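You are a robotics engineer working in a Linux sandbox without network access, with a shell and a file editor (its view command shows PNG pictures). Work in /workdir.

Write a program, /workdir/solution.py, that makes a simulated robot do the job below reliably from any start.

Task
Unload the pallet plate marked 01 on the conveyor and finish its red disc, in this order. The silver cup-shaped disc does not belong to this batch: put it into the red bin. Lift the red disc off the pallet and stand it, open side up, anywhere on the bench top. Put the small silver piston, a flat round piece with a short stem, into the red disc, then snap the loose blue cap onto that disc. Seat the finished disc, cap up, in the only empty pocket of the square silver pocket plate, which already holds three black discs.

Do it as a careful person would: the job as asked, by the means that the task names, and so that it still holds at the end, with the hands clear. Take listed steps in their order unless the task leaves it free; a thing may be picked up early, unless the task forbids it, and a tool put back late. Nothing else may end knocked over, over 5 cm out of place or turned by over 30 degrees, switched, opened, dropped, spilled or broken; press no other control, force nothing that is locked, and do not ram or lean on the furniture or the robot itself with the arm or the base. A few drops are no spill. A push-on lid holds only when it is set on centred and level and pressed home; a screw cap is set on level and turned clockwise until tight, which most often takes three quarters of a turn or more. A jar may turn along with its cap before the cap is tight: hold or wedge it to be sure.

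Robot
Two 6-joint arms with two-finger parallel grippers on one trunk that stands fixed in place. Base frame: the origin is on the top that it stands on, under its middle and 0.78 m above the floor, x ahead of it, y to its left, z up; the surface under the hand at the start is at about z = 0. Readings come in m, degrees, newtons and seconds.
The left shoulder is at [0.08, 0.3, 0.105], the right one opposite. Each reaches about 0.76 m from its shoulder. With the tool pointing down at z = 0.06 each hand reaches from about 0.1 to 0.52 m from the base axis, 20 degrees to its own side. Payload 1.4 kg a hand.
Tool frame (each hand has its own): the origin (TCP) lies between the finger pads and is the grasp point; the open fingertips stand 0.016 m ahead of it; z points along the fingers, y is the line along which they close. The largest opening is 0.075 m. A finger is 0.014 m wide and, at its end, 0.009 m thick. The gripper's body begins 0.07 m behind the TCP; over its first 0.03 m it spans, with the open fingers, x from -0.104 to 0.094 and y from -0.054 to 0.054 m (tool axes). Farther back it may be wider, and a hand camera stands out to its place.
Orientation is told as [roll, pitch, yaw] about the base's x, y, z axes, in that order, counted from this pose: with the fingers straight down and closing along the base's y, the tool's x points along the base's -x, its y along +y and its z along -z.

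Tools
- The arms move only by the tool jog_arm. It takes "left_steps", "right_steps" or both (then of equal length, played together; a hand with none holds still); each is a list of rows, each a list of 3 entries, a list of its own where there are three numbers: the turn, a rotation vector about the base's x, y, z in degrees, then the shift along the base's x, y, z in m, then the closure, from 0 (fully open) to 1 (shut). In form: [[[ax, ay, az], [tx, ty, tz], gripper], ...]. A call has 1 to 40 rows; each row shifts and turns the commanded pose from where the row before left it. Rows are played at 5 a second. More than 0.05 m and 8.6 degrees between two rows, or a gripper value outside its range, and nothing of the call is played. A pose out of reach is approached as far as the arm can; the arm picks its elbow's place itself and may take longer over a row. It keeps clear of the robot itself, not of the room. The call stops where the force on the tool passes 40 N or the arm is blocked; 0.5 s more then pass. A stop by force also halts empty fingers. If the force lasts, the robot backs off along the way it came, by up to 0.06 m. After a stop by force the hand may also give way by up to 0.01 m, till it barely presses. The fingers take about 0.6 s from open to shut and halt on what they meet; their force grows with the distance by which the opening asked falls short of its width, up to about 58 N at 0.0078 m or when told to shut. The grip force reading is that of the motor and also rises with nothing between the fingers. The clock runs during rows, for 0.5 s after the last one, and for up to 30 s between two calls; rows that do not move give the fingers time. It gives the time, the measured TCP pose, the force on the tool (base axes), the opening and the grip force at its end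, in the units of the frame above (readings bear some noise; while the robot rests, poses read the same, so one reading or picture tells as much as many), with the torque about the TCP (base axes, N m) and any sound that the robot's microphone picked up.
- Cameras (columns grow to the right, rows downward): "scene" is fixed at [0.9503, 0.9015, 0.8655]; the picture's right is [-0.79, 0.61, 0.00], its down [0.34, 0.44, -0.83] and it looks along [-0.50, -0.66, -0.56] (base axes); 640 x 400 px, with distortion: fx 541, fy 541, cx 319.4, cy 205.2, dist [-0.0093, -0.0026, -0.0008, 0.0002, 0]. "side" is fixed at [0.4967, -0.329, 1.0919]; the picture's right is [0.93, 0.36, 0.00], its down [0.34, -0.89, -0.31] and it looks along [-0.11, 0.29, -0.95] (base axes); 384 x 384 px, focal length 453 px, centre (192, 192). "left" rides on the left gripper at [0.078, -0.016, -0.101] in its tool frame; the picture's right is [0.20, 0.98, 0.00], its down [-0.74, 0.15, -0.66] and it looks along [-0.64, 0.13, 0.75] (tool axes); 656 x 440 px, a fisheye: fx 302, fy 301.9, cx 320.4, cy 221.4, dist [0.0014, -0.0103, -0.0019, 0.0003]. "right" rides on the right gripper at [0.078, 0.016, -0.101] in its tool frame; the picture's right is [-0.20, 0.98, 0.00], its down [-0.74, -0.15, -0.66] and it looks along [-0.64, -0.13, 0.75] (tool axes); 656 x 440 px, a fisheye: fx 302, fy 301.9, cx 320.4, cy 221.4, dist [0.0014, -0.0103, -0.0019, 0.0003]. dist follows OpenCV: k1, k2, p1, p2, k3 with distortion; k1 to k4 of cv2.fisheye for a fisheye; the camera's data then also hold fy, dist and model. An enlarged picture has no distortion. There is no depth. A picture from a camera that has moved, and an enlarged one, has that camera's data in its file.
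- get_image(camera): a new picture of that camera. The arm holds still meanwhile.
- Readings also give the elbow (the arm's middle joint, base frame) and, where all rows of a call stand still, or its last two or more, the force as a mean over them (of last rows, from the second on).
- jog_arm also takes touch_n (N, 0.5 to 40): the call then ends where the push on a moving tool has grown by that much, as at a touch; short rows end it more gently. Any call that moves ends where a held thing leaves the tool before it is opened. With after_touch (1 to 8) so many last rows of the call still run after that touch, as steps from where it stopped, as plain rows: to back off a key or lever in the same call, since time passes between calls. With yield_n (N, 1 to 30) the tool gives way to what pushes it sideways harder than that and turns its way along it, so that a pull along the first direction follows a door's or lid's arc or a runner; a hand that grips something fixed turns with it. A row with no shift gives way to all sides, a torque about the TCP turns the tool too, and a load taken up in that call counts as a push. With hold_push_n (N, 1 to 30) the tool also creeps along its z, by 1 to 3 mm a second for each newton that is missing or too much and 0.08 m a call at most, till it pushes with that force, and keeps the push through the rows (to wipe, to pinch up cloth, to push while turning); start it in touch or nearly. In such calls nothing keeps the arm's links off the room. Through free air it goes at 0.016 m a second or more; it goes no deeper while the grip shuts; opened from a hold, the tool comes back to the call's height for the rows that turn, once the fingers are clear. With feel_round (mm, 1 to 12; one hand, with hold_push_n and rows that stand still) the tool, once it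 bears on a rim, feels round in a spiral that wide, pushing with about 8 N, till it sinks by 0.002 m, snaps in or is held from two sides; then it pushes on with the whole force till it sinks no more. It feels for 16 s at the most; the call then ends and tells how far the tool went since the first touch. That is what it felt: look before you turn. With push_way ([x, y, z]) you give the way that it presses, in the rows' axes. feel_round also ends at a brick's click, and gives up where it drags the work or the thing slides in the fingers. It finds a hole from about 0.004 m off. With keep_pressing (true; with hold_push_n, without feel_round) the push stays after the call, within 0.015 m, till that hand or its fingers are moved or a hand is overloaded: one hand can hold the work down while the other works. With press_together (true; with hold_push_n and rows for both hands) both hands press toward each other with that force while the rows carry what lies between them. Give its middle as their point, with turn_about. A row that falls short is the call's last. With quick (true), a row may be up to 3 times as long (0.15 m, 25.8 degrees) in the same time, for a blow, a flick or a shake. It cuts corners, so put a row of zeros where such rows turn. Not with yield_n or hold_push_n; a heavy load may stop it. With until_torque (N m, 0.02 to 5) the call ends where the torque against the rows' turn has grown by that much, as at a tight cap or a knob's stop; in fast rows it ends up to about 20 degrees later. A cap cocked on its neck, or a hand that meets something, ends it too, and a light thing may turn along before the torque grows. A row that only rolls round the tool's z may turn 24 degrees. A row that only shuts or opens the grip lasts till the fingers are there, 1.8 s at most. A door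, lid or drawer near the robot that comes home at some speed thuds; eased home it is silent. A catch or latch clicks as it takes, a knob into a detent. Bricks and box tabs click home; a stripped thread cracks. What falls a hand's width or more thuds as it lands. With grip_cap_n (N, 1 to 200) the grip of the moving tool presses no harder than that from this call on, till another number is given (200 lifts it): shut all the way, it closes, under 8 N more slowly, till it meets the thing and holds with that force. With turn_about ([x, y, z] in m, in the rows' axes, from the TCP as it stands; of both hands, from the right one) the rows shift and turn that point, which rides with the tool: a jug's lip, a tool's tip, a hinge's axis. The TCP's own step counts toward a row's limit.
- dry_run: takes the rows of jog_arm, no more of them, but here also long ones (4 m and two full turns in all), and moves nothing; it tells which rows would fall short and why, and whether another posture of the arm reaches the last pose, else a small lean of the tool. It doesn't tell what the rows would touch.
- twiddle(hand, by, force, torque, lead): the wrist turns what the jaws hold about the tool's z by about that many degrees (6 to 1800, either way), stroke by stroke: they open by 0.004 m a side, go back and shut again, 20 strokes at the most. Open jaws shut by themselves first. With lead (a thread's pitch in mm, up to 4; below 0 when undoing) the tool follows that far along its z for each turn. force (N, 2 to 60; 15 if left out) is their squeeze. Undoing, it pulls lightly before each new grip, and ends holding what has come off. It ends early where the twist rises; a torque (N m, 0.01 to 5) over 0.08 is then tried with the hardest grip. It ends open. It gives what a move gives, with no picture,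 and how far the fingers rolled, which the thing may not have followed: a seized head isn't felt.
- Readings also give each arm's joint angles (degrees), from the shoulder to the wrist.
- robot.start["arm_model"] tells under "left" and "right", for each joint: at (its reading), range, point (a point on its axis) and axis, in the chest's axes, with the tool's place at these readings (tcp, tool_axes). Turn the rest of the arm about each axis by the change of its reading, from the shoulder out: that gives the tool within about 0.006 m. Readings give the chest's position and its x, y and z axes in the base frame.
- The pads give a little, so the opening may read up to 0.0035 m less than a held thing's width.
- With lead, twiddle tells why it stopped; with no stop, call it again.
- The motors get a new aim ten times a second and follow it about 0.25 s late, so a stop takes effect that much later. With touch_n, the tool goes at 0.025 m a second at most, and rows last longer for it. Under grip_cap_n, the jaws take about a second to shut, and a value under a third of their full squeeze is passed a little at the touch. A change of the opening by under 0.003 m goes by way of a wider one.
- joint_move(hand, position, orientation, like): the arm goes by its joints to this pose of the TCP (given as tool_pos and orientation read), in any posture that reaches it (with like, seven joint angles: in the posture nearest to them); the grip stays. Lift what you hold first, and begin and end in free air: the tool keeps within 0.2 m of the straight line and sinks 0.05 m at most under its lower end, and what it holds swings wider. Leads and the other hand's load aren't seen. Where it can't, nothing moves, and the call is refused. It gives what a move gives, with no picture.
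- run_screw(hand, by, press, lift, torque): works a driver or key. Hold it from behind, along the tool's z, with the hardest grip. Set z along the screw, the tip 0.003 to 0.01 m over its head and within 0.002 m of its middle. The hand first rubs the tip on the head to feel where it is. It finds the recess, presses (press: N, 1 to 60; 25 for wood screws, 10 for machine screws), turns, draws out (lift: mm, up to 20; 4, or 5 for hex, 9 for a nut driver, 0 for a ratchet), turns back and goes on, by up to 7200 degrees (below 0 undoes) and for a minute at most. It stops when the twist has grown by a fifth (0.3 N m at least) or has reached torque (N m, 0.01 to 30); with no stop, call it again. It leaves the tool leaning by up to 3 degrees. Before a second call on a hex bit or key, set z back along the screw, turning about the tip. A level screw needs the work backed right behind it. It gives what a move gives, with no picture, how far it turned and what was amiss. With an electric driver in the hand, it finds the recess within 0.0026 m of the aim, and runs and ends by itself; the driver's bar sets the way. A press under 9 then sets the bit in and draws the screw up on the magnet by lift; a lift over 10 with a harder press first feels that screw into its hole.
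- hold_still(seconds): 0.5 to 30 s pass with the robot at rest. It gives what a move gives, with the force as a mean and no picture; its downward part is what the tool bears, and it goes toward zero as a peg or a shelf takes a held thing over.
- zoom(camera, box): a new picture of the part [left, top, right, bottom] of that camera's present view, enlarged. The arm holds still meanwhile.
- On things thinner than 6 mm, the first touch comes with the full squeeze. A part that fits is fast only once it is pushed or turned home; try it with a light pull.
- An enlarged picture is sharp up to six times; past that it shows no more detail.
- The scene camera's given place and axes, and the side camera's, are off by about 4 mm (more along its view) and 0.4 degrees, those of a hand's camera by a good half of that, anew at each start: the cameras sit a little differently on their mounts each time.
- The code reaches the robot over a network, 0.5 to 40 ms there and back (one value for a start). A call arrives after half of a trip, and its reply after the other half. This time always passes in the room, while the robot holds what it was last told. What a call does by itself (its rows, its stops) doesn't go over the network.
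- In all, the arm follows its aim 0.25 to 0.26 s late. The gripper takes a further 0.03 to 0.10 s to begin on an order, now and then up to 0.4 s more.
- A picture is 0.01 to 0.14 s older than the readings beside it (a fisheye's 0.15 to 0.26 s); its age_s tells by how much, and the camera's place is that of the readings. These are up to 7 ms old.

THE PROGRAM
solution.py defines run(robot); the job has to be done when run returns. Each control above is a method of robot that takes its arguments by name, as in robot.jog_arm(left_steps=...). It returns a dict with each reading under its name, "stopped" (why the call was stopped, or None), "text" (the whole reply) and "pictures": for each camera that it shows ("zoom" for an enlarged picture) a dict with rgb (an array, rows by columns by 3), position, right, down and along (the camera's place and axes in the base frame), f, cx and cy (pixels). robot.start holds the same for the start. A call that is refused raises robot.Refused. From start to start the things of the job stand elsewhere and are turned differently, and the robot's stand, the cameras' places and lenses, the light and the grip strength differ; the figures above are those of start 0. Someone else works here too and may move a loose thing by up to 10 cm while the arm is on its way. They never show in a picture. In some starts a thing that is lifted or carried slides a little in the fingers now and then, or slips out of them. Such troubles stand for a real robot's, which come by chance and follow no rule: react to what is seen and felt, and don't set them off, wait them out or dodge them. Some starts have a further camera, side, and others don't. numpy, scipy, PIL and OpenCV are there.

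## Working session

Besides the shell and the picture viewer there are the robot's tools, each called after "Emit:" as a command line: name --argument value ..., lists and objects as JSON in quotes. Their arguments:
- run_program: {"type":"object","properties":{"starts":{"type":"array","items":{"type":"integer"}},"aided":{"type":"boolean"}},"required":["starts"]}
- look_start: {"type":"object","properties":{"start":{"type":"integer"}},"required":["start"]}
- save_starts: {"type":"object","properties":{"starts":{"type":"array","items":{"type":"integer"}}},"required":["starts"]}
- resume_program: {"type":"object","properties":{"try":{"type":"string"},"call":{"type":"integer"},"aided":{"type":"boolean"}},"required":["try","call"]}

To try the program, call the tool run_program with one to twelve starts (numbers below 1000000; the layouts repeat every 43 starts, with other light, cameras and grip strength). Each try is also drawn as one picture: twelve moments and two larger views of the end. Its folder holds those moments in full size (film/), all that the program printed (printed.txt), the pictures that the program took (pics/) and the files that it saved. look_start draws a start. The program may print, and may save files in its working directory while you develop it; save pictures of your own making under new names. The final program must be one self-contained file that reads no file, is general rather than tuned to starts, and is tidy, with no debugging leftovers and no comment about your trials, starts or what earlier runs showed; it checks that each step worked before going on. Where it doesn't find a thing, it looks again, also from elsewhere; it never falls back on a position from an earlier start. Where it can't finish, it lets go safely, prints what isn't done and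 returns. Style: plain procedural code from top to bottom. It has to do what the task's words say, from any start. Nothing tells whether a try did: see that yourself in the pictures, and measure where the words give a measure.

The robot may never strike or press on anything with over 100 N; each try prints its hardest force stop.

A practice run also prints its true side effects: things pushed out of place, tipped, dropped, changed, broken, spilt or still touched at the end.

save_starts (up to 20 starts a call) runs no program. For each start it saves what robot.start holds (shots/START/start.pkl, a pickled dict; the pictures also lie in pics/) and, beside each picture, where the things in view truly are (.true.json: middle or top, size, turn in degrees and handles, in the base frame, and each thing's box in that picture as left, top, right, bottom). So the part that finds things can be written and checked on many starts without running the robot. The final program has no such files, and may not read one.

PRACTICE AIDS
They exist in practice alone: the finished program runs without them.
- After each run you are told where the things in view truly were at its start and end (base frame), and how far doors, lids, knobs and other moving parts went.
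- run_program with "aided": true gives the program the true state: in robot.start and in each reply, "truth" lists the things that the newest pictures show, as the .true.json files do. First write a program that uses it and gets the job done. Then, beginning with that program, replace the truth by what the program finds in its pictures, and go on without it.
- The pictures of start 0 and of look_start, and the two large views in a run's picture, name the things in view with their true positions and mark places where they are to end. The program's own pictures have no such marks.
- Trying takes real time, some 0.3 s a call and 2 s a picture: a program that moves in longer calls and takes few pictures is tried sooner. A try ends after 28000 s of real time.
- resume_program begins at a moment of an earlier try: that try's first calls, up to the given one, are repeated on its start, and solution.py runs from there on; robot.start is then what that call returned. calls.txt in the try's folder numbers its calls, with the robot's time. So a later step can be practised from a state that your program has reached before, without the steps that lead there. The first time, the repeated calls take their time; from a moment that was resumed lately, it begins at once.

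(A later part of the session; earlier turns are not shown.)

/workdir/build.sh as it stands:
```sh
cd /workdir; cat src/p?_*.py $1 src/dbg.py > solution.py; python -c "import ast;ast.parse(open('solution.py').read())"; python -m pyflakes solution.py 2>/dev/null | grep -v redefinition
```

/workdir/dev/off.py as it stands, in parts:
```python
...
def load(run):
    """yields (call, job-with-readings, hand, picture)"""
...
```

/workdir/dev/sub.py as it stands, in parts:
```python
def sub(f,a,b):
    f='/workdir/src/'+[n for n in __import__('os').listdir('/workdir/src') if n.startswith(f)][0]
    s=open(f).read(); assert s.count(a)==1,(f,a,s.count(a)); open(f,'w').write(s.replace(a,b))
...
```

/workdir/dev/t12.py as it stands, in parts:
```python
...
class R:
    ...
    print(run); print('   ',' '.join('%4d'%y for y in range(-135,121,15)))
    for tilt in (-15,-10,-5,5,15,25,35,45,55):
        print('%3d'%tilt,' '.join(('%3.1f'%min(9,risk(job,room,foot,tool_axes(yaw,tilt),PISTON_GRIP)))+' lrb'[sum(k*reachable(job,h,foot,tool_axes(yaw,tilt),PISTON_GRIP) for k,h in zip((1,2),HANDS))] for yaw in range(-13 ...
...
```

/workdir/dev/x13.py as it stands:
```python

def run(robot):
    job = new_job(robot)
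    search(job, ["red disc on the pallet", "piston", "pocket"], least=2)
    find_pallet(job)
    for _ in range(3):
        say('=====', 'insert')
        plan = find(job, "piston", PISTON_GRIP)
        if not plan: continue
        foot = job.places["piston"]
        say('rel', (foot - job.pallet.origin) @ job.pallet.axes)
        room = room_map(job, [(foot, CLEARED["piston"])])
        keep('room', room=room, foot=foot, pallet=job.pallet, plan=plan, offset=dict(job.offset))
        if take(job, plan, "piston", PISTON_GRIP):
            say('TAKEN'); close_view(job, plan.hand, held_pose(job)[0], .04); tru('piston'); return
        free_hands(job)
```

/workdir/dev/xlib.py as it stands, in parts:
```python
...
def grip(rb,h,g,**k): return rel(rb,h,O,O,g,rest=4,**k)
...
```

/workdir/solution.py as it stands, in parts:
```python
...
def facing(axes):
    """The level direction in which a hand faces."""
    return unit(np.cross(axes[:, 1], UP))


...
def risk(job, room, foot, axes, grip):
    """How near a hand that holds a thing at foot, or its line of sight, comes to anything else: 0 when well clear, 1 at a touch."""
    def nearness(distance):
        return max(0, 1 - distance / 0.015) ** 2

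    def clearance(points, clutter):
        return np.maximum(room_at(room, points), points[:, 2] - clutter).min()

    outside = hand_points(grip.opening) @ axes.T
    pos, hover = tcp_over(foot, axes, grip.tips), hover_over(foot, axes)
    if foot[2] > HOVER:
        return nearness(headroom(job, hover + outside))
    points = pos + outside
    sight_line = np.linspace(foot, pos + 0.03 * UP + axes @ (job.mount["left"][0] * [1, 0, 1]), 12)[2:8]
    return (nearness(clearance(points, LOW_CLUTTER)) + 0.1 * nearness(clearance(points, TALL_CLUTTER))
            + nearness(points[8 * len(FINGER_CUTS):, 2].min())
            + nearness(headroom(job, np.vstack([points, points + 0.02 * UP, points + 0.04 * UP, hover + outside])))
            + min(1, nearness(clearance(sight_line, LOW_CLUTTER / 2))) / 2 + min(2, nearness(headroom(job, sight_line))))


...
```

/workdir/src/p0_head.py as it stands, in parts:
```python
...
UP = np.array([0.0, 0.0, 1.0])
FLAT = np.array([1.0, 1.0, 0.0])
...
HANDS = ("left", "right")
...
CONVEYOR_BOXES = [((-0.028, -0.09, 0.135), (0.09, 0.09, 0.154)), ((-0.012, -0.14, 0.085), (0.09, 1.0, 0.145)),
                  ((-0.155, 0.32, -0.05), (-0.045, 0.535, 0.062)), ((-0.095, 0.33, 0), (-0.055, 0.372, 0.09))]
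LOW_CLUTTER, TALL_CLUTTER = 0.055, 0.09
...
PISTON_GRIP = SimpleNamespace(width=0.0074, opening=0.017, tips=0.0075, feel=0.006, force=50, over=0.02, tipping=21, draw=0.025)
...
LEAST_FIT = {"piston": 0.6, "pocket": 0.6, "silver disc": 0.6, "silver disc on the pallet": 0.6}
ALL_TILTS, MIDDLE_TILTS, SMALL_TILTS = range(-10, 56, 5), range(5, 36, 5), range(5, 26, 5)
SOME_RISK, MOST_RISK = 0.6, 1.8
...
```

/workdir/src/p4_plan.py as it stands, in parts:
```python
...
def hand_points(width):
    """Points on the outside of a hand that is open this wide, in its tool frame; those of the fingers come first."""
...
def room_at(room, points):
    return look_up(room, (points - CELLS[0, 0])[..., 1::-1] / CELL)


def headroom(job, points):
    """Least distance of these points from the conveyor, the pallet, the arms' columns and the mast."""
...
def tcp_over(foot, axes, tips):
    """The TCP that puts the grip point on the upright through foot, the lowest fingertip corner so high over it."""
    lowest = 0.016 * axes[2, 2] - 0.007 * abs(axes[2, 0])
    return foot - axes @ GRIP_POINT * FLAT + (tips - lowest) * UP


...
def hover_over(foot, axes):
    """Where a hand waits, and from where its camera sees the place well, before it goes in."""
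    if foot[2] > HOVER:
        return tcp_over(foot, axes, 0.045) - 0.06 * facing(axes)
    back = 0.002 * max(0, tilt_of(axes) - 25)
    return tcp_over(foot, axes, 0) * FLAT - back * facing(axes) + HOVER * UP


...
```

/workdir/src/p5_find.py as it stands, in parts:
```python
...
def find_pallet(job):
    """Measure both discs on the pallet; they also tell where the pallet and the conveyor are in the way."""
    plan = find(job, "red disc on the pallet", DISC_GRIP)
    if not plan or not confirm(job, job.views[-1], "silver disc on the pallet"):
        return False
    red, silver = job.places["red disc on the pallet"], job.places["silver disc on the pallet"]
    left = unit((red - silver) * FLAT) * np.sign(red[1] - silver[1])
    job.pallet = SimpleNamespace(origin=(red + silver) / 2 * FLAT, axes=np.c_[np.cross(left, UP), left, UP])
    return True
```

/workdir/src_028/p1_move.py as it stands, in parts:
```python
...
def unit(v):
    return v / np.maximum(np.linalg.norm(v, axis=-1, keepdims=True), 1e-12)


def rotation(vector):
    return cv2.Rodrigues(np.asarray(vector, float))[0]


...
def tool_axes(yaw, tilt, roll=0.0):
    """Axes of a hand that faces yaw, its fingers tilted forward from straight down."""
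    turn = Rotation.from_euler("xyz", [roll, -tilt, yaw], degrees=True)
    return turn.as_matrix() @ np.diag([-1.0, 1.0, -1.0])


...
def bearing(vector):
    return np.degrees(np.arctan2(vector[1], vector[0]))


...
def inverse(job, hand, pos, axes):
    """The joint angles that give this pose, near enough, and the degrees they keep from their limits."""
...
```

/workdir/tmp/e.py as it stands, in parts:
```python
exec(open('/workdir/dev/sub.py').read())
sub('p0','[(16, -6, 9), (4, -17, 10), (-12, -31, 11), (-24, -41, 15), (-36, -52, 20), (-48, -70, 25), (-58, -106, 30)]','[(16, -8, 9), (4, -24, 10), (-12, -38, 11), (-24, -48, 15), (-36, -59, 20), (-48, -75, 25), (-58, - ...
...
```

```bash
cd /workdir; cat dev/sub.py; python - <<'E'
exec(open('/workdir/dev/sub.py').read())
sub('p5','''    left = unit((red - silver) * FLAT) * np.sign(red[1] - silver[1])
    job.pallet = SimpleNamespace(origin=(red + silver) / 2 * FLAT, axes=np.c_[np.cross(left, UP), left, UP])
''','''    # The conveyor runs across in front of the robot; two seats this close tell its skew only to a few degrees.
    skew = bearing(red - silver) % 180 - 90
    job.pallet = SimpleNamespace(origin=(red + silver) / 2 * FLAT, axes=rotation(UP * np.radians(skew - np.clip(skew, -4, 4))))
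''')
sub('p0','((-0.155, 0.32, -0.05), (-0.045, 0.535, 0.062))','((-0.16, 0.316, -0.05), (-0.045, 0.535, 0.062))')
sub('p0','range(-10, 56, 5)','range(-25, 56, 5)')
E
sed -i 's/job.pallet=e\[.pallet.\]; /job.pallet=e["pallet"]; job.pallet.axes=np.eye(3); /; s/for tilt in (-15,/for tilt in (-30,-25,-20,-15,/' dev/t12.py; sh build.sh; python dev/t12.py 036_start3 036_start31 036_start46 036_start74
```

```text
def sub(f,a,b):
    f='/workdir/src/'+[n for n in __import__('os').listdir('/workdir/src') if n.startswith(f)][0]
    s=open(f).read(); assert s.count(a)==1,(f,a,s.count(a)); open(f,'w').write(s.replace(a,b))
def func(f,name,new):
    import re
    f='/workdir/src/'+[n for n in __import__('os').listdir('/workdir/src') if n.startswith(f)][0]
    s=open(f).read(); m=re.search(r'^def '+name+r'\(.*?(?=\n\n\n|\Z)',s,re.S|re.M); assert m,name
    open(f,'w').write((s[:m.start()]+new.strip('\n')+s[m.end():]).replace('\n\n\n\n\n\n','\n\n\n').rstrip('\n')+'\n')
036_start3
    -135 -120 -105  -90  -75  -60  -45  -30  -15    0   15   30   45   60   75   90  105  120
-30 3.0l 3.0l 3.9l 2.5  3.2  5.0  8.8  9.0  9.0  9.0  9.0  9.0  9.0  9.0  9.0l 9.0l 9.0l 9.0 
-25 3.2l 3.3l 4.3l 2.9  4.7  5.3  8.2  8.6  9.0  9.0  9.0  9.0  9.0  9.0  9.0l 9.0l 9.0l 9.0 
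-20 3.5l 3.6l 4.7l 3.3l 5.2  5.9  6.3  6.8  8.1  9.0  9.0  9.0  9.0  9.0l 9.0l 9.0l 9.0l 8.9 
-15 3.8l 5.2l 5.2l 3.8l 5.6  6.0  6.3  6.8  7.7  9.0  9.0  9.0  9.0  9.0l 9.0l 9.0l 9.0l 8.5 
-10 5.3l 4.3l 5.3l 5.0l 5.6l 5.9  6.3  6.9  7.3  8.8  9.0  9.0  9.0l 9.0l 9.0l 9.0l 9.0l 8.6 
 -5 5.5l 5.5l 5.3l 4.9l 5.7l 6.1l 6.5l 7.3  6.8  8.3  9.0l 9.0l 9.0l 9.0l 9.0l 9.0l 9.0l 9.0 
  5 6.4l 6.1l 5.6l 6.2l 6.9l 7.5l 7.2l 6.7l 6.3l 7.3l 9.0l 9.0l 9.0l 9.0l 9.0l 9.0l 9.0  8.5 
 15 8.0  7.8l 7.0l 7.9l 9.0l 8.5l 8.0l 6.6l 5.7l 6.3l 6.6l 7.2l 7.3l 6.8l 7.2l 7.1l 7.4  5.9 
 25 9.0  9.0  9.0l 9.0l 9.0l 9.0l 8.1l 6.8l 5.9l 5.4l 4.8l 5.5l 5.7l 4.7l 4.7l 5.2  6.2  5.0 
 35 9.0  9.0  9.0l 9.0l 9.0l 9.0l 8.9l 6.9l 5.5l 5.1l 4.6l 5.0l 5.0l 3.1l 2.8l 3.6  5.0  4.6 
 45 9.0  9.0  9.0  9.0l 9.0l 9.0l 9.0l 6.3l 5.3l 4.8l 4.3b 4.6b 3.2b 2.4b 1.9r 2.5r 3.0  4.6 
 55 9.0  9.0  9.0  9.0  9.0l 9.0l 9.0l 7.0l 6.3l 5.7l 5.3b 4.0b 3.7b 2.8r 2.3r 2.8r 3.3r 3.7 
plan right 50 [15] 2.17 1.96 
036_start31
    -135 -120 -105  -90  -75  -60  -45  -30  -15    0   15   30   45   60   75   90  105  120
-30 2.7  4.2l 4.3l 2.1l 3.4l 3.1  3.2  7.0  9.0  9.0  9.0  9.0  9.0  9.0  9.0  9.0l 4.1l 3.7l
-25 2.6  3.6l 3.6l 2.0l 3.3l 3.1  2.3  6.1  9.0  9.0  9.0  9.0  9.0  9.0  9.0l 8.2l 3.9l 3.9l
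-20 2.7  3.3l 3.3l 2.0l 3.2l 3.1  2.5  3.6  4.6  6.6  9.0  9.0  9.0  9.0  8.8l 5.9l 4.1l 3.7l
-15 1.8  2.0l 1.9l 1.8l 2.2l 2.3l 1.7  2.9  4.0  6.0  7.8  9.0  9.0  9.0l 7.2l 4.5l 3.9l 3.7l
-10 1.4  1.4l 2.2l 0.9l 1.4l 1.4l 3.0l 2.8  3.4  4.9  7.5  9.0  7.7l 9.0l 6.1l 4.5l 4.1l 3.5l
 -5 1.9  2.2l 1.2l 1.4l 1.1l 2.3l 3.1l 2.4l 3.4l 4.8l 6.6l 8.7l 7.1l 7.3l 5.4l 4.7l 4.2l 3.1l
  5 3.8  1.7  1.0l 1.3l 2.1l 3.4l 2.7l 2.9l 3.8l 3.4l 5.0l 5.4l 4.9l 5.6l 5.0l 3.2l 3.5l 3.4l
 15 5.6  2.9  2.5l 2.6l 4.5l 2.9l 2.2l 3.4l 3.0l 2.4l 3.4l 3.9l 3.2l 3.4l 3.8l 2.8l 2.8l 3.0 
 25 7.2  5.9  4.5l 5.3l 3.9l 2.9l 2.9l 3.1l 2.2l 1.7l 3.0l 2.8l 2.2l 2.6l 3.3l 2.4l 2.1l 2.6 
 35 9.0  9.0  8.6  6.3l 4.6l 3.5l 3.4l 3.1l 1.3l 1.6l 1.8l 1.3l 1.8l 1.5l 2.0l 2.0l 1.5  1.6 
 45 9.0  9.0  9.0  8.3  5.0l 3.3l 3.1l 2.3l 1.5l 1.5l 1.0l 0.8l 1.9l 3.1l 4.1l 6.6  1.5  1.2 
 55 9.0  9.0  9.0  9.0  6.8  4.7l 4.1l 3.3l 3.0l 1.8l 1.8l 2.8l 4.0l 5.0b 5.2b 6.4  5.2  3.5 
plan left 50 [15] 1.06 0.85 
036_start46
    -135 -120 -105  -90  -75  -60  -45  -30  -15    0   15   30   45   60   75   90  105  120
-30 2.8l 2.6l 2.6l 2.3  3.0  4.8  8.8  9.0  9.0  9.0  9.0  9.0  9.0  9.0  9.0l 9.0l 9.0l 9.0 
-25 3.0l 2.9l 2.9l 2.6  3.3  5.3  8.2  9.0  9.0  9.0  9.0  9.0  9.0  9.0  9.0l 9.0l 9.0l 9.0 
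-20 4.4l 3.4l 3.3l 3.1l 4.9  5.5  6.1  6.6  8.0  9.0  9.0  9.0  9.0  9.0l 9.0l 9.0l 9.0l 9.0 
-15 4.7l 3.7l 3.8l 3.6l 5.3  5.9  6.1  6.8  7.5  9.0  9.0  9.0  9.0  9.0l 9.0l 9.0l 9.0l 9.0 
-10 5.3l 5.3l 4.0l 4.8l 5.5l 5.7  5.9  6.8  7.3  9.0  9.0  9.0  9.0l 9.0l 9.0l 9.0l 9.0l 9.0 
 -5 5.5l 5.3l 3.9l 4.9l 5.4l 5.8l 6.5l 7.2  6.8  9.0  9.0l 9.0l 9.0l 9.0l 9.0l 9.0l 9.0l 9.0 
  5 5.9l 6.1l 5.5l 5.4l 6.5l 7.3l 7.0l 6.8l 6.1l 8.0l 8.8l 9.0l 9.0l 9.0l 9.0l 9.0l 9.0  8.4 
 15 7.8  8.0l 7.0l 7.2l 8.8l 8.4l 7.9l 6.8l 5.7l 6.2l 6.6l 7.1l 7.3l 6.9l 7.1l 7.2l 7.4  5.7 
 25 9.0  9.0  8.7l 9.0l 9.0l 9.0l 7.7l 6.9l 5.9l 5.5l 4.7l 5.4l 5.8l 4.7l 4.7l 5.1  5.7  5.0 
 35 9.0  9.0  9.0l 9.0l 9.0l 9.0l 8.7l 7.6l 6.2l 5.3l 4.4l 4.1l 4.3l 3.1l 2.8l 3.4  4.0  5.2 
 45 9.0  9.0  9.0  9.0l 9.0l 9.0l 9.0l 7.4l 5.8l 5.0l 3.7b 3.8b 3.3b 2.4b 1.7r 2.3r 2.8  4.4 
 55 9.0  9.0  9.0  9.0  9.0l 9.0l 9.0l 8.3l 6.8l 5.6l 5.4b 3.8b 3.7b 3.0r 2.4r 2.7r 3.2r 4.7 
plan right 50 [15] 2.05 1.84 
036_start74
    -135 -120 -105  -90  -75  -60  -45  -30  -15    0   15   30   45   60   75   90  105  120
-30 7.8  9.0l 9.0l 9.0l 9.0  8.1  3.6  8.1  9.0  9.0  9.0  9.0  9.0  9.0  9.0  9.0l 9.0l 4.9l
-25 5.3  7.5l 8.1l 8.1l 7.9l 4.7  2.7  6.2  8.8  9.0  9.0  9.0  9.0  9.0  9.0l 9.0l 6.5l 6.1l
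-20 3.9  4.5l 6.0l 5.0l 5.8l 4.6  1.5  3.6  4.7  6.8  9.0  9.0  9.0  9.0  9.0l 9.0l 6.0l 5.4l
-15 2.6  3.7l 4.1l 4.2l 4.2l 3.5l 1.7  3.0  3.2  6.4  9.0  9.0  9.0  9.0l 9.0l 9.0l 5.3l 4.7l
-10 2.6  2.8l 2.7l 2.7l 2.9l 2.6l 3.0l 2.8  3.4  5.8  7.7  9.0  9.0l 9.0l 9.0l 9.0l 5.4l 4.0l
 -5 3.0  2.0l 1.8l 1.8l 2.0l 2.3l 3.2l 2.4l 3.6l 5.8l 6.2l 9.0l 9.0l 9.0l 9.0l 8.0l 5.6l 3.5l
  5 3.4  3.0l 1.1l 1.1l 1.9l 3.8l 2.7l 3.1l 3.6l 4.1l 4.9l 7.5l 7.0l 7.5l 7.0l 5.8l 5.1l 3.5l
 15 5.1  3.8  2.3l 2.3l 4.7l 4.3l 3.3l 3.3l 2.9l 2.3l 3.2l 4.5l 4.1l 4.3l 4.6l 3.6l 3.6l 3.5 
 25 7.3  5.4  4.5l 5.5l 5.9l 4.7l 4.0l 3.4l 2.2l 2.3l 2.8l 2.6l 2.4l 2.7l 3.4l 2.7l 2.3l 2.6 
 35 9.0  9.0  9.0  8.6l 6.6l 5.5l 3.6l 2.5l 2.1l 2.1l 1.7l 2.3l 2.4l 3.5l 3.8l 3.9l 3.1  2.6 
 45 9.0  9.0  9.0  9.0  7.4l 6.4l 3.3l 2.2l 2.0l 2.0l 2.0l 1.1l 4.1l 9.0l 9.0l 9.0  9.0  4.1 
 55 9.0  9.0  9.0  9.0  9.0  6.9l 4.2l 3.1l 2.9l 2.8l 2.5l 3.2l 5.4b 9.0b 9.0r 9.0  9.0  5.6 
plan left 40 [15] 1.3 1.15 
```

```bash
cd /workdir; cat >> dev/t12.py <<'E'
E
cat > dev/t13.py <<'E'
exec(open('dev/t12.py').read().split('ims=[]')[0])
for run in sys.argv[1:]:
    job,V,L,EX=load('runs/'+run); job.robot=R()
    call,_,e=[x for x in EX if x[1]=='room'][0]
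    for l in open('runs/'+run+'/out.txt'):
        if 'fit l' in l: h='left'
        if 'fit r' in l: h='right'
        if 'offset' in l and int(l.split()[0])<=call: job.offset[h][:]=eval(l.split('offset')[1])
    job.pallet=e['pallet']; job.pallet.axes=np.eye(3); foot=e['foot']; room=e['room']
    print(run,(foot-job.pallet.origin).round(4))
    for yaw,tilt in ((-90,-25),(-105,-25),(-90,-20),(-90,-15),(-105,-15),(-120,-15),(-90,-5),(-90,5),(-105,5),(75,45),(60,45),(30,45)):
        axes=tool_axes(yaw,tilt); grip=PISTON_GRIP
        cl=lambda points,clutter: np.maximum(room_at(room, points), points[:, 2] - clutter).min()
        outside = hand_points(grip.opening) @ axes.T
        pos, hover = tcp_over(foot, axes, grip.tips), hover_over(foot, axes)
        points=pos+outside
        sl = np.linspace(foot, pos + 0.03 * UP + axes @ (job.mount["left"][0] * [1, 0, 1]), 12)[2:8]
        print(yaw,tilt,np.round(1e3*np.array([cl(points,LOW_CLUTTER),cl(points,TALL_CLUTTER),points[56:,2].min(),headroom(job, np.vstack([points, points + 0.02 * UP, points + 0.04 * UP, hover + outside])),cl(sl,LOW_CLUTTER/2),headroom(job,sl)])),[round(inverse(job,h,pos,axes)[1]) for h in HANDS])
E
python dev/t13.py 036_start3 036_start31 036_start46 036_start74
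```

```text
036_start3 [-1.503e-01  3.095e-01  2.000e-04]
-90 -25 [ 4.  4. 42. -2. 18. -0.] [16, -24]
-105 -25 [-4. -4. 42. -4. 18.  0.] [26, -41]
-90 -20 [ 4.  4. 53. -2. 14. -3.] [19, -23]
-90 -15 [ 4.  4. 63. -2. 14. -6.] [22, -24]
-105 -15 [-4. -4. 63. -4. 14. -6.] [28, -40]
-120 -15 [-4. -4. 63. -5. 13. -5.] [27, -57]
-90 -5 [ -4.  -4.  83.  -1.  11. -10.] [27, -25]
-90 5 [ -7. -12.  91.  -4.   8. -10.] [30, -26]
-105 5 [ -4.  -4.  91.  -4.   6. -16.] [30, -42]
75 45 [ 4.  4. 25. -2. 40. 30.] [8, 39]
60 45 [ 4.  4. 25. -5. 36. 28.] [28, 44]
30 45 [ -4.  -4.  25. -10.  29.  22.] [47, 36]
036_start31 [-1.756e-01  2.994e-01 -1.000e-04]
-90 -25 [-4. -4. 42.  8. 20. 18.] [30, -30]
-105 -25 [-12. -12.  42.  12.  18.  16.] [32, -47]
-90 -20 [-4. -4. 52.  8. 16. 16.] [31, -30]
-90 -15 [-3. -4. 63.  9. 16. 16.] [32, -30]
-105 -15 [ -3. -12.  63.  12.  14.  11.] [27, -47]
-120 -15 [ -3. -11.  63.  14.  14.   8.] [11, -61]
-90 -5 [-0. -6. 82.  9. 12. 16.] [33, -31]
-90 5 [ 4. -9. 91.  6.  8. 16.] [32, -32]
-105 5 [ 6.  1. 91.  9.  8.  7.] [17, -47]
75 45 [-12. -14.  25.   8.   5.  46.] [28, -8]
60 45 [ -9. -14.  25.  12.   8.  47.] [48, -8]
30 45 [ 4. -8. 25. 11. 20. 47.] [33, -8]
036_start46 [-1.500e-01  3.087e-01  3.000e-04]
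-90 -25 [ 4.  4. 42. -1. 16.  1.] [16, -24]
-105 -25 [ 4.  4. 42. -3. 20.  1.] [26, -41]
-90 -20 [ 4.  4. 53. -1. 16. -2.] [19, -23]
-90 -15 [ 4.  4. 63. -1. 12. -5.] [22, -24]
-105 -15 [ 4.  4. 63. -3. 12. -5.] [28, -40]
-120 -15 [ 4.  4. 63. -4. 14. -4.] [28, -57]
-90 -5 [ -4.  -4.  83.  -0.   8. -10.] [27, -25]
-90 5 [ -4. -12.  91.  -3.   8. -10.] [30, -27]
-105 5 [ -4.  -4.  91.  -4.   8. -16.] [30, -42]
75 45 [ 4.  4. 25. -1. 37. 31.] [7, 41]
60 45 [ 4.  4. 25. -5. 36. 29.] [27, 45]
30 45 [  1.  -4.  25. -10.  28.  23.] [48, 38]
036_start74 [-1.763e-01  2.973e-01  2.000e-04]
-90 -25 [-22. -49.  42.  10.  16.  20.] [30, -31]
-105 -25 [-22. -52.  42.  14.  20.  18.] [34, -47]
-90 -20 [-12. -47.  53.  10.  16.  18.] [31, -30]
-90 -15 [-11. -36.  63.  11.  12.  16.] [32, -30]
-105 -15 [-11. -36.  63.  14.  16.  12.] [28, -47]
-120 -15 [ -8. -36.  63.  17.  14.   9.] [12, -60]
-90 -5 [ -0. -24.  83.  11.   8.  16.] [33, -31]
-90 5 [  5. -11.  91.   8.   8.  16.] [33, -32]
-105 5 [  6. -11.  91.  11.   8.   8.] [18, -48]
75 45 [-30. -52.  25.  10.   4.  48.] [26, -8]
60 45 [-30. -48.  25.  15.   8.  49.] [47, -8]
30 45 [  4. -20.  25.  12.  20.  49.] [33, -8]
```

```bash
cd /workdir; grep -n "^FINGER_CUTS" runs/035_start20/solution.py src/p0_head.py; python - <<'E'
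exec(open('/workdir/dev/sub.py').read())
sub('p4','''    sight_line = np.linspace(foot, pos + 0.03 * UP + axes @ (job.mount["left"][0] * [1, 0, 1]), 12)[2:8]
''','''    sight_line = np.linspace(foot, pos + 0.03 * UP + axes @ (job.mount["left"][0] * [1, 0, 1]), 12)[2:8]
    # The fingers' sloping front must never come down on the control box and its buttons.
    ahead = foot * FLAT + 0.025 * facing(axes) + 0.04 * UP + np.outer([-0.012, 0.012], axes[:, 1])
''')
sub('p4','points + 0.04 * UP, hover + outside])))','points + 0.04 * UP, hover + outside, ahead])))')
E
sh build.sh; python dev/t12.py 036_start3 036_start31 036_start46 036_start74 | grep -v "^ *[0-9-]* [0-9]"; sh build.sh dev/x13.py
```

```text
runs/035_start20/solution.py:45:FINGER_CUTS = [(16, -6, 9), (4, -17, 10), (-12, -31, 11), (-24, -41, 15), (-36, -52, 20), (-48, -70, 25), (-58, -106, 30)]
src/p0_head.py:45:FINGER_CUTS = [(16, -8, 9), (4, -24, 10), (-12, -38, 11), (-24, -48, 15), (-36, -59, 20), (-48, -75, 25), (-58, -106, 30)]
036_start3
    -135 -120 -105  -90  -75  -60  -45  -30  -15    0   15   30   45   60   75   90  105  120
plan left -20 [-75] 3.83 3.62 
036_start31
    -135 -120 -105  -90  -75  -60  -45  -30  -15    0   15   30   45   60   75   90  105  120
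plan left 0 [-105] 1.22 1.13 
036_start46
    -135 -120 -105  -90  -75  -60  -45  -30  -15    0   15   30   45   60   75   90  105  120
plan left -25 [-90] 3.49 3.25 
036_start74
    -135 -120 -105  -90  -75  -60  -45  -30  -15    0   15   30   45   60   75   90  105  120
plan left 5 [-90] 1.48 1.42 
```

Emit:
run_program --starts '[3,31,46,74]' --aided true

```text
start 3: the program ran to its end; ended at 152 s after 87 calls; force stops 0; side effects: none; picture: runs/037_start3/film.png
truly, at the start (base frame, m): disc middle [0.564, -0.165, 0.161], turned 0.0 degrees; rejects bin middle [0.567, -0.34, 0.025], turned 0.0 degrees; disc middle [0.564, -0.039, 0.161], turned 0.0 degrees; work bench top [0.225, 0.25, 0.0], turned 0.0 degrees; piston middle [0.414, 0.201, 0.008], turned 81.0 degrees; silver plate second pocket top [0.544, -0.027, 0.008], turned 0.0 degrees; conveyor start button middle [0.432, 0.288, 0.06], slid to -0.0 (shut 0.0, open 0.004); belt speed dial middle [0.441, 0.335, 0.064], turned to 0.0 degrees (shut -45.0, open 45.0); conveyor stop button middle [0.432, 0.249, 0.06], slid to -0.0 (shut 0.0, open 0.004); emergency stop middle [0.49, 0.249, 0.081], slid to 0.0 (shut 0.0, open 0.008); destination switch middle [0.443, 0.403, 0.064], turned to -45.0 degrees (shut -45.0, open 45.0); cap middle [0.447, -0.22, 0.004], turned 0.0 degrees; main switch middle [0.496, 0.403, 0.064], turned to 90.0 degrees (shut 0.0, open 90.0); disc tray middle [0.265, 0.4, 0.008], turned 0.0 degrees; pallet gate middle [0.471, 0.5, 0.135], slid to 0.0 (shut 0.0, open 0.024); disc middle [0.544, -0.093, 0.019], turned 0.0 degrees
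truly, at the end (base frame, m): disc middle [0.564, -0.165, 0.161], turned 0.0 degrees; rejects bin middle [0.567, -0.34, 0.025], turned 0.0 degrees; disc middle [0.564, -0.039, 0.161], turned 0.0 degrees; work bench top [0.225, 0.25, 0.0], turned 0.0 degrees; piston middle [0.414, 0.201, 0.008], turned 81.0 degrees; silver plate second pocket top [0.544, -0.027, 0.008], turned 0.0 degrees; conveyor stop button middle [0.432, 0.249, 0.06], slid to -0.0 (shut 0.0, open 0.004); emergency stop middle [0.49, 0.249, 0.081], slid to 0.0 (shut 0.0, open 0.008); conveyor start button middle [0.432, 0.288, 0.06], slid to -0.0 (shut 0.0, open 0.004); belt speed dial middle [0.441, 0.335, 0.064], turned to 0.0 degrees (shut -45.0, open 45.0); destination switch middle [0.443, 0.403, 0.064], turned to -45.0 degrees (shut -45.0, open 45.0); main switch middle [0.496, 0.403, 0.064], turned to 90.0 degrees (shut 0.0, open 90.0); disc tray middle [0.265, 0.4, 0.008], turned 0.0 degrees; pallet gate middle [0.471, 0.5, 0.135], slid to 0.0 (shut 0.0, open 0.024); cap middle [0.61, -0.027, 0.031], turned 0.0 degrees; disc middle [0.61, -0.027, 0.019], turned 0.0 degrees
truly, parts that move: conveyor start button slides from 0 (shut) to 4 (open) mm: -0 at the start, -0 to -0 on the way, -0 at the end; belt speed dial turns from -45 (shut) to 45 (open) degrees: 0 at the start, 0 to 0 on the way, 0 at the end; conveyor stop button slides from 0 (shut) to 4 (open) mm: -0 at the start, -0 to -0 on the way, -0 at the end; emergency stop slides from 0 (shut) to 8 (open) mm: 0 at the start, 0 to 0 on the way, 0 at the end; destination switch turns from -45 (shut) to 45 (open) degrees: -45 at the start, -45 to -45 on the way, -45 at the end; main switch turns from 0 (shut) to 90 (open) degrees: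 90 at the start, 90 to 90 on the way, 90 at the end; pallet gate slides from 0 (shut) to 24 (open) mm: 0 at the start, 0 to 0 on the way, 0 at the end; measure button slides from 0 (shut) to 4 (open) mm: -0 at the start, -0 to -0 on the way, -0 at the end

start 31: the program ran to its end; ended at 72 s after 56 calls; force stops 0; side effects: piston is still touched; picture: runs/037_start31/film.png
truly, at the start (base frame, m): disc middle [0.564, -0.065, 0.161], turned 0.0 degrees; rejects bin middle [0.359, -0.246, 0.025], turned 118.0 degrees; disc middle [0.564, 0.061, 0.161], turned 0.0 degrees; work bench top [0.225, 0.35, 0.0], turned 0.0 degrees; piston middle [0.392, 0.299, 0.008], turned -96.0 degrees; silver plate second pocket top [0.347, 0.205, 0.008], turned 0.0 degrees; conveyor stop button middle [0.432, 0.349, 0.06], slid to -0.0 (shut 0.0, open 0.004); emergency stop middle [0.49, 0.349, 0.081], slid to 0.0 (shut 0.0, open 0.008); conveyor start button middle [0.432, 0.388, 0.06], slid to -0.0 (shut 0.0, open 0.004); cap middle [0.413, 0.205, 0.031], turned 0.0 degrees; disc middle [0.413, 0.205, 0.019], turned 0.0 degrees; belt speed dial middle [0.441, 0.435, 0.064], turned to 0.0 degrees (shut -45.0, open 45.0); pocket plate middle [0.38, 0.172, 0.008], turned 0.0 degrees; disc middle [0.413, 0.139, 0.019], turned 0.0 degrees; disc middle [0.347, 0.139, 0.019], turned 0.0 degrees; destination switch middle [0.443, 0.503, 0.064], turned to -45.0 degrees (shut -45.0, open 45.0)
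truly, at the end (base frame, m): disc middle [0.564, -0.065, 0.161], turned 0.0 degrees; rejects bin middle [0.359, -0.246, 0.025], turned 118.0 degrees; disc middle [0.564, 0.061, 0.161], turned 0.0 degrees; work bench top [0.225, 0.35, 0.0], turned 0.0 degrees; piston middle [0.396, 0.3, 0.084], turned -100.0 degrees; silver plate second pocket top [0.347, 0.205, 0.008], turned 0.0 degrees; conveyor stop button middle [0.432, 0.349, 0.06], slid to -0.0 (shut 0.0, open 0.004); conveyor start button middle [0.432, 0.388, 0.06], slid to -0.0 (shut 0.0, open 0.004); emergency stop middle [0.49, 0.349, 0.081], slid to 0.0 (shut 0.0, open 0.008); cap middle [0.413, 0.205, 0.031], turned 0.0 degrees; disc middle [0.413, 0.205, 0.019], turned 0.0 degrees; belt speed dial middle [0.441, 0.435, 0.064], turned to 0.0 degrees (shut -45.0, open 45.0); pocket plate middle [0.38, 0.172, 0.008], turned 0.0 degrees; disc middle [0.413, 0.139, 0.019], turned 0.0 degrees; disc middle [0.347, 0.139, 0.019], turned 0.0 degrees; destination switch middle [0.443, 0.503, 0.064], turned to -45.0 degrees (shut -45.0, open 45.0)
truly, parts that move: conveyor stop button slides from 0 (shut) to 4 (open) mm: -0 at the start, -0 to -0 on the way, -0 at the end; emergency stop slides from 0 (shut) to 8 (open) mm: 0 at the start, 0 to 0 on the way, 0 at the end; conveyor start button slides from 0 (shut) to 4 (open) mm: -0 at the start, -0 to -0 on the way, -0 at the end; belt speed dial turns from -45 (shut) to 45 (open) degrees: 0 at the start, 0 to 0 on the way, 0 at the end; destination switch turns from -45 (shut) to 45 (open) degrees: -45 at the start, -45 to -45 on the way, -45 at the end

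start 46: the program ran to its end; ended at 113 s after 75 calls; force stops 0; side effects: none; picture: runs/037_start46/film.png
truly, at the start (base frame, m): disc middle [0.564, -0.165, 0.161], turned 0.0 degrees; rejects bin middle [0.567, -0.34, 0.025], turned 0.0 degrees; disc middle [0.564, -0.039, 0.161], turned 0.0 degrees; work bench top [0.225, 0.25, 0.0], turned 0.0 degrees; piston middle [0.414, 0.201, 0.008], turned 81.0 degrees; silver plate second pocket top [0.544, -0.027, 0.008], turned 0.0 degrees; conveyor start button middle [0.432, 0.288, 0.06], slid to -0.0 (shut 0.0, open 0.004); belt speed dial middle [0.441, 0.335, 0.064], turned to 0.0 degrees (shut -45.0, open 45.0); conveyor stop button middle [0.432, 0.249, 0.06], slid to -0.0 (shut 0.0, open 0.004); emergency stop middle [0.49, 0.249, 0.081], slid to 0.0 (shut 0.0, open 0.008); destination switch middle [0.443, 0.403, 0.064], turned to -45.0 degrees (shut -45.0, open 45.0); cap middle [0.447, -0.22, 0.004], turned 0.0 degrees; main switch middle [0.496, 0.403, 0.064], turned to 90.0 degrees (shut 0.0, open 90.0); disc tray middle [0.265, 0.4, 0.008], turned 0.0 degrees; pallet gate middle [0.471, 0.5, 0.135], slid to 0.0 (shut 0.0, open 0.024); disc middle [0.544, -0.093, 0.019], turned 0.0 degrees
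truly, at the end (base frame, m): disc middle [0.564, -0.165, 0.161], turned 0.0 degrees; rejects bin middle [0.567, -0.34, 0.025], turned 0.0 degrees; disc middle [0.564, -0.039, 0.161], turned 0.0 degrees; work bench top [0.225, 0.25, 0.0], turned 0.0 degrees; piston middle [0.414, 0.201, 0.008], turned 81.0 degrees; silver plate second pocket top [0.544, -0.027, 0.008], turned 0.0 degrees; conveyor stop button middle [0.432, 0.249, 0.06], slid to -0.0 (shut 0.0, open 0.004); conveyor start button middle [0.432, 0.288, 0.06], slid to -0.0 (shut 0.0, open 0.004); emergency stop middle [0.49, 0.249, 0.081], slid to 0.0 (shut 0.0, open 0.008); belt speed dial middle [0.441, 0.335, 0.064], turned to 0.0 degrees (shut -45.0, open 45.0); destination switch middle [0.443, 0.403, 0.064], turned to -45.0 degrees (shut -45.0, open 45.0); disc tray middle [0.265, 0.4, 0.008], turned 0.0 degrees; main switch middle [0.496, 0.403, 0.064], turned to 90.0 degrees (shut 0.0, open 90.0); cap middle [0.447, -0.22, 0.004], turned 0.0 degrees; pallet gate middle [0.471, 0.5, 0.135], slid to 0.0 (shut 0.0, open 0.024); cap middle [0.61, -0.027, 0.031], turned 0.0 degrees
truly, parts that move: conveyor start button slides from 0 (shut) to 4 (open) mm: -0 at the start, -0 to -0 on the way, -0 at the end; belt speed dial turns from -45 (shut) to 45 (open) degrees: 0 at the start, 0 to 0 on the way, 0 at the end; conveyor stop button slides from 0 (shut) to 4 (open) mm: -0 at the start, -0 to -0 on the way, -0 at the end; emergency stop slides from 0 (shut) to 8 (open) mm: 0 at the start, 0 to 0 on the way, 0 at the end; destination switch turns from -45 (shut) to 45 (open) degrees: -45 at the start, -45 to -45 on the way, -45 at the end; main switch turns from 0 (shut) to 90 (open) degrees: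 90 at the start, 90 to 90 on the way, 90 at the end; pallet gate slides from 0 (shut) to 24 (open) mm: 0 at the start, 0 to 0 on the way, 0 at the end; measure button slides from 0 (shut) to 4 (open) mm: -0 at the start, -0 to -0 on the way, -0 at the end

start 74: the program ran to its end; ended at 57 s after 43 calls; force stops 0; side effects: piston is still touched; picture: runs/037_start74/film.png
truly, at the start (base frame, m): disc middle [0.564, -0.065, 0.161], turned 0.0 degrees; rejects bin middle [0.359, -0.246, 0.025], turned 118.0 degrees; disc middle [0.564, 0.061, 0.161], turned 0.0 degrees; work bench top [0.225, 0.35, 0.0], turned 0.0 degrees; piston middle [0.392, 0.299, 0.008], turned -96.0 degrees; silver plate second pocket top [0.347, 0.205, 0.008], turned 0.0 degrees; conveyor stop button middle [0.432, 0.349, 0.06], slid to -0.0 (shut 0.0, open 0.004); emergency stop middle [0.49, 0.349, 0.081], slid to 0.0 (shut 0.0, open 0.008); conveyor start button middle [0.432, 0.388, 0.06], slid to -0.0 (shut 0.0, open 0.004); cap middle [0.413, 0.205, 0.031], turned 0.0 degrees; disc middle [0.413, 0.205, 0.019], turned 0.0 degrees; belt speed dial middle [0.441, 0.435, 0.064], turned to 0.0 degrees (shut -45.0, open 45.0); pocket plate middle [0.38, 0.172, 0.008], turned 0.0 degrees; disc middle [0.413, 0.139, 0.019], turned 0.0 degrees; disc middle [0.347, 0.139, 0.019], turned 0.0 degrees; destination switch middle [0.443, 0.503, 0.064], turned to -45.0 degrees (shut -45.0, open 45.0)
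truly, at the end (base frame, m): disc middle [0.564, -0.065, 0.161], turned 0.0 degrees; rejects bin middle [0.359, -0.246, 0.025], turned 118.0 degrees; disc middle [0.564, 0.061, 0.161], turned 0.0 degrees; work bench top [0.225, 0.35, 0.0], turned 0.0 degrees; piston middle [0.392, 0.298, 0.088], turned -94.0 degrees; silver plate second pocket top [0.347, 0.205, 0.008], turned 0.0 degrees; conveyor stop button middle [0.432, 0.349, 0.06], slid to -0.0 (shut 0.0, open 0.004); conveyor start button middle [0.432, 0.388, 0.06], slid to -0.0 (shut 0.0, open 0.004); emergency stop middle [0.49, 0.349, 0.081], slid to 0.0 (shut 0.0, open 0.008); cap middle [0.413, 0.205, 0.031], turned 0.0 degrees; disc middle [0.413, 0.205, 0.019], turned 0.0 degrees; belt speed dial middle [0.441, 0.435, 0.064], turned to 0.0 degrees (shut -45.0, open 45.0); pocket plate middle [0.38, 0.172, 0.008], turned 0.0 degrees; disc middle [0.413, 0.139, 0.019], turned 0.0 degrees; disc middle [0.347, 0.139, 0.019], turned 0.0 degrees; destination switch middle [0.443, 0.503, 0.064], turned to -45.0 degrees (shut -45.0, open 45.0)
truly, parts that move: conveyor stop button slides from 0 (shut) to 4 (open) mm: -0 at the start, -0 to -0 on the way, -0 at the end; emergency stop slides from 0 (shut) to 8 (open) mm: 0 at the start, 0 to 0 on the way, 0 at the end; conveyor start button slides from 0 (shut) to 4 (open) mm: -0 at the start, -0 to -0 on the way, -0 at the end; belt speed dial turns from -45 (shut) to 45 (open) degrees: 0 at the start, 0 to 0 on the way, 0 at the end; destination switch turns from -45 (shut) to 45 (open) degrees: -45 at the start, -45 to -45 on the way, -45 at the end
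```

```bash
cd /workdir; for s in 3 46 31; do echo "--- $s"; sed -n '/=====/,$p' runs/037_start$s/out.txt | cut -c1-170 | grep -v -e '->'; done
```

```text
--- 3
16 ===== insert
18 plan left -25 [-90] 2.044 1.804 
20 confirm left piston [417.9, 198.4, -0.0] []
21    fit l piston 0.91 [415.3, 203.5, 1.4] ax [8.4, -4.9] d [-2.6, 5.1, 1.4] err [1, 2, 1] 0
23 confirm left piston None [(0.64, [420.0, 194.0, 0.0]), (0.51, [545.0, 182.0, 0.0]), (0.51, [73.0, -217.0, 0.0])]
24    fit l piston 0.886 [417.0, 195.7, -0.7] ax [1.6, -0.9] d [-2.6, 1.4, -0.7] err [3, -5, -1] 0
26 plan left 45 [30] 2.295 2.115 
28 confirm left piston [418.0, 195.4, -0.2] [(0.28, [546.0, 190.0, 0.0])]
29    fit l piston 0.307 [555.4, 191.6, 3.1] ax [0.6, 0.5] d [9.6, 1.8, 3.1] err [141, -9, 3] 0
30    fit l piston 0.886 [418.4, 202.5, 1.3] ax [1.2, -0.5] d [0.4, 7.0, 1.5] err [4, 1, 1] 0
31 plan left 45 [30] 4.23 4.05 
31 rel [-143.0, 307.8, 0.3]
34    fit l piston 0.864 [418.5, 203.3, 0.6] ax [1.4, -0.5] d [0.1, 0.7, 0.3] err [5, 2, 1] 0
37    fit l piston 0.807 [418.7, 203.1, 0.3] ax [0.9, -0.4] d [-0.3, -0.2, 0.2] err [5, 2, 0] 0
38       # stopped in row 3 (left hand): the force on the tool changed by as much as was asked; the commanded pose now lies on the row's line, as far along as the tool go
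38 BUMP piston
40 ===== insert
41 plan left 0 [-75] 3.739 3.649 
43 confirm left piston [418.9, 203.0, 0.1] []
44    fit l piston 0.307 [418.4, 206.0, 9.9] ax [-1.5, -0.1] d [-0.6, 2.9, 9.8] err [4, 5, 10] 0
46 confirm left piston None [(0.57, [421.0, 196.0, 0.0]), (0.51, [79.0, -213.0, 0.0])]
47    fit l piston 0.875 [420.0, 195.4, -0.4] ax [1.1, -1.0] d [-1.2, -0.3, -0.4] err [6, -6, 0] 0
49 plan left -25 [-105] 2.63 2.39 
51 confirm left piston [420.9, 194.8, -0.1] []
52    fit l piston 0.901 [419.3, 201.8, -1.8] ax [5.5, -6.7] d [-1.6, 7.0, -1.7] err [5, 1, -2] 0
54 plan right 45 [15] 5.193 5.013 
56 confirm right piston [419.4, 202.2, -0.3] [(0.65, [412.0, 209.0, 0.0])]
57    fit r piston 0.92 [410.2, 204.1, 2.6] ax [0.2, -0.5] d [-2.0, -4.7, 2.6] err [-4, 3, 3] 0
58 plan right 50 [15] 4.142 3.932 
58 rel [-149.7, 308.9, 0.3]
61    fit r piston 0.955 [409.8, 204.1, 0.7] ax [0.2, -0.5] d [-1.9, 0.3, 0.4] err [-4, 3, 1] 0
65    fit r piston 0.841 [409.8, 202.5, -0.5] ax [0.0, -0.7] d [0.0, -1.4, -0.6] err [-4, 2, 0] 0
68       # stopped in row 6 (right hand): the force on the tool changed by as much as was asked; the commanded pose now lies on the row's line, as far along as the tool g
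69       # stopped in row 7 (right hand): the force on the tool changed by as much as was asked; the commanded pose now lies on the row's line, as far along as the tool g
70       # stopped in row 5 (right hand): the force on the tool changed by as much as was asked; the commanded pose now lies on the row's line, as far along as the tool g
70 touch at 20.841
70 BUMP piston
72 ===== insert
74 plan left 45 [0] 3.145 2.965 
76 confirm left piston [409.9, 202.6, -0.0] [(0.62, [426.0, 202.0, 0.0]), (0.27, [565.0, 196.0, 0.0])]
77    fit l piston 0.818 [420.9, 202.6, 1.8] ax [-0.0, -1.1] d [-5.5, 0.7, 1.8] err [7, 2, 2] 0
78 plan left -25 [-105] 5.024 4.784 
78 rel [-142.3, 308.4, 0.2]
81    fit l piston 0.527 [419.6, 205.7, 11.3] ax [8.7, -24.6] d [0.5, 2.4, 11.1] err [6, 5, 11] 0
85    fit l piston 0.587 [418.7, 201.9, -0.4] ax [0.5, -0.7] d [-0.4, -1.4, -0.6] err [5, 1, 0] 0
85 BUMP piston
87 real 249.073 cpu 38.65
--- 46
16 ===== insert
18 plan left -25 [-90] 2.203 1.963 
20 confirm left piston [414.6, 199.7, 0.1] []
21    fit l piston 0.918 [415.3, 202.6, 2.0] ax [8.4, -5.7] d [0.7, 2.9, 1.9] err [1, 2, 2] 0
23 confirm left piston None [(0.6, [417.0, 194.0, 0.0])]
24    fit l piston 0.886 [414.1, 195.3, 0.1] ax [2.0, -0.8] d [-3.0, 1.6, 0.1] err [0, -6, 0] 0
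26 plan left 40 [30] 2.085 1.935 
28 confirm left piston [414.9, 194.7, 0.1] [(0.67, [420.0, 201.0, 0.0])]
29    fit l piston 0.83 [415.7, 200.1, 0.9] ax [1.6, -0.3] d [-4.2, -0.7, 0.9] err [2, -1, 1] 0
30 plan left -15 [-75] 3.925 3.745 
30 rel [-143.3, 306.4, 0.2]
33    fit l piston 0.513 [417.3, 200.3, 0.0] ax [4.1, 5.0] d [1.0, 0.1, -0.1] err [3, -1, 0] 0
40    fit l piston 0.391 [417.9, 200.9, 1.6] ax [0.6, -0.2] d [1.6, 0.8, 1.4] err [4, 0, 2] 0
40 BUMP piston
42 ===== insert
43 plan left 40 [30] 2.922 2.772 
45 confirm left piston [416.3, 200.1, 0.2] [(0.71, [417.0, 198.0, 0.0])]
46    fit l piston 0.818 [415.7, 198.5, 0.2] ax [1.7, -0.4] d [-1.4, 0.6, 0.2] err [2, -3, 0] 0
47 plan left 40 [30] 3.574 3.424 
47 rel [-143.4, 304.6, 0.0]
50    fit l piston 0.818 [416.9, 200.0, 0.0] ax [1.7, -0.4] d [0.7, 1.7, -0.0] err [3, -1, 0] 0
53    fit l piston 0.864 [417.7, 200.5, -0.0] ax [1.0, -0.1] d [0.2, 0.6, -0.0] err [4, -1, 0] 0
55 BUMP piston
57 ===== insert
58 plan left 20 [15] 3.993 3.963 
60 confirm left piston [418.0, 200.4, -0.0] [(0.75, [421.0, 200.0, 0.0])]
61    fit l piston 0.818 [417.7, 200.7, 1.5] ax [2.3, -1.4] d [-2.8, 1.0, 1.5] err [4, 0, 2] 0
62 plan left 50 [30] 4.826 4.616 
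62 rel [-138.9, 306.6, 0.3]
65    fit l piston 0.909 [420.1, 199.9, -0.8] ax [0.6, -0.1] d [-0.6, -0.5, -1.1] err [6, -1, -1] 0
68    fit l piston 0.83 [420.9, 199.8, 0.1] ax [0.2, -0.0] d [-0.4, 0.2, 0.2] err [7, -1, 0] 0
71       # stopped in row 5 (left hand): the force on the tool changed by as much as was asked; the commanded pose now lies on the row's line, as far along as the tool go
72       # stopped in row 4 (left hand): the force on the tool changed by as much as was asked; the commanded pose now lies on the row's line, as far along as the tool go
73       # stopped in row 4 (left hand): the force on the tool changed by as much as was asked; the commanded pose now lies on the row's line, as far along as the tool go
73 touch at 14.799
73 BUMP piston
75 real 196.184 cpu 29.777
--- 31
20 ===== insert
21 plan left 30 [-15] 0.52 0.43 
23 confirm left piston [394.0, 306.3, -0.2] [(0.75, [399.0, 305.0, 0.0])]
24    fit l piston 0.852 [397.4, 305.9, 0.2] ax [1.7, -1.0] d [-1.1, 0.7, 0.2] err [5, 7, 0] 0
25 plan left 50 [0] 1.401 1.191 
25 rel [-174.5, 299.3, 0.0]
28    fit l piston 0.955 [400.2, 306.5, 0.1] ax [0.7, -0.1] d [2.7, 0.7, 0.1] err [8, 8, 0] 0
30       # stopped in row 5 (left hand): the force on the tool changed by as much as was asked; the commanded pose now lies on the row's line, as far along as the tool go
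30 BUMP piston
32 ===== insert
33 plan left 30 [-15] 1.08 0.99 
35 confirm left piston [400.1, 306.5, 0.0] [(0.79, [399.0, 305.0, 0.0])]
36    fit l piston 0.841 [397.6, 306.7, 0.0] ax [1.7, -1.0] d [-1.9, 1.6, 0.0] err [6, 8, 0] 0
37 plan left 0 [-90] 1.458 1.368 
37 rel [-174.2, 300.1, 0.0]
40    fit l piston 0.739 [396.3, 305.9, -1.9] ax [0.8, -1.0] d [-1.5, -0.7, -1.9] err [4, 7, -2] 0
45    fit l piston 0.782 [395.4, 304.0, -1.6] ax [3.2, 0.2] d [0.4, -2.8, -1.2] err [3, 5, -2] 0
47       # stopped in row 12 (left hand): the force on the tool changed by as much as was asked; the commanded pose now lies on the row's line, as far along as the tool g
48       # stopped in row 4 (left hand): the force on the tool changed by as much as was asked; the commanded pose now lies on the row's line, as far along as the tool go
49       # stopped in row 6 (left hand): the force on the tool changed by as much as was asked; the commanded pose now lies on the row's line, as far along as the tool go
49 touch at 4.177
53 gripped piston 0.006 [0.0, -0.0, 23.6]
55 TAKEN
56    TRUE [('piston', [0.396, 0.3, 0.084], 0)]
56 real 139.933 cpu 18.105
```

```bash
cd /workdir; cat dev/ov.py | head -30; python dev/ov.py 037_start3 21,44,52,81,85,61 3 0.8
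```

```text
# overlay of a run's pictures: python dev/ov.py RUN [first last] [cols] [scale]
import sys
exec(open('/workdir/dev/off.py').read())
run=sys.argv[1]; run=run if '/' in run else sorted(glob.glob('/workdir/runs/'+run+'*'))[0]
sel=sys.argv[2] if len(sys.argv)>2 else '0-9999'
want=set()
for p in sel.split(','):
    a=p.split('-'); want|=set(range(int(a[0]),int(a[-1])+1))
cols=int(sys.argv[3]) if len(sys.argv)>3 else 4; sc=float(sys.argv[4]) if len(sys.argv)>4 else .5
L,EX=pickle.load(open(run+'/log.pkl','rb'))
files=[f for f in sorted(glob.glob(run+'/pics/*.png')) if not os.path.basename(f).startswith('000_')]
ims=[];i=0
for n,(name,k,r) in enumerate(L):
    if name in('get_image','zoom'):
        f=files[i]; i+=1
        if n not in want: continue
        im=cv2.imread(f); txt=f'{n} {k["camera"]}'
        for c,tag,e in EX:
            if c==n and tag=='fit':
                for p in e['px']: cv2.circle(im,(int(p[0]*8),int(p[1]*8)),10,(0,255,0),-1,cv2.LINE_AA,3)
                txt+=f' {e["label"][:12]} {e["fit"]:.2f}'
        if k['camera'] in HANDS: im=np.ascontiguousarray(im[::-1,::-1])
        cv2.putText(im,txt,(5,24),0,.8,(0,0,0),4); cv2.putText(im,txt,(5,24),0,.8,(0,255,255),2)
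        ims.append(im)
tile(ims,cols,'a.png',sc); print(len(ims))
6
```

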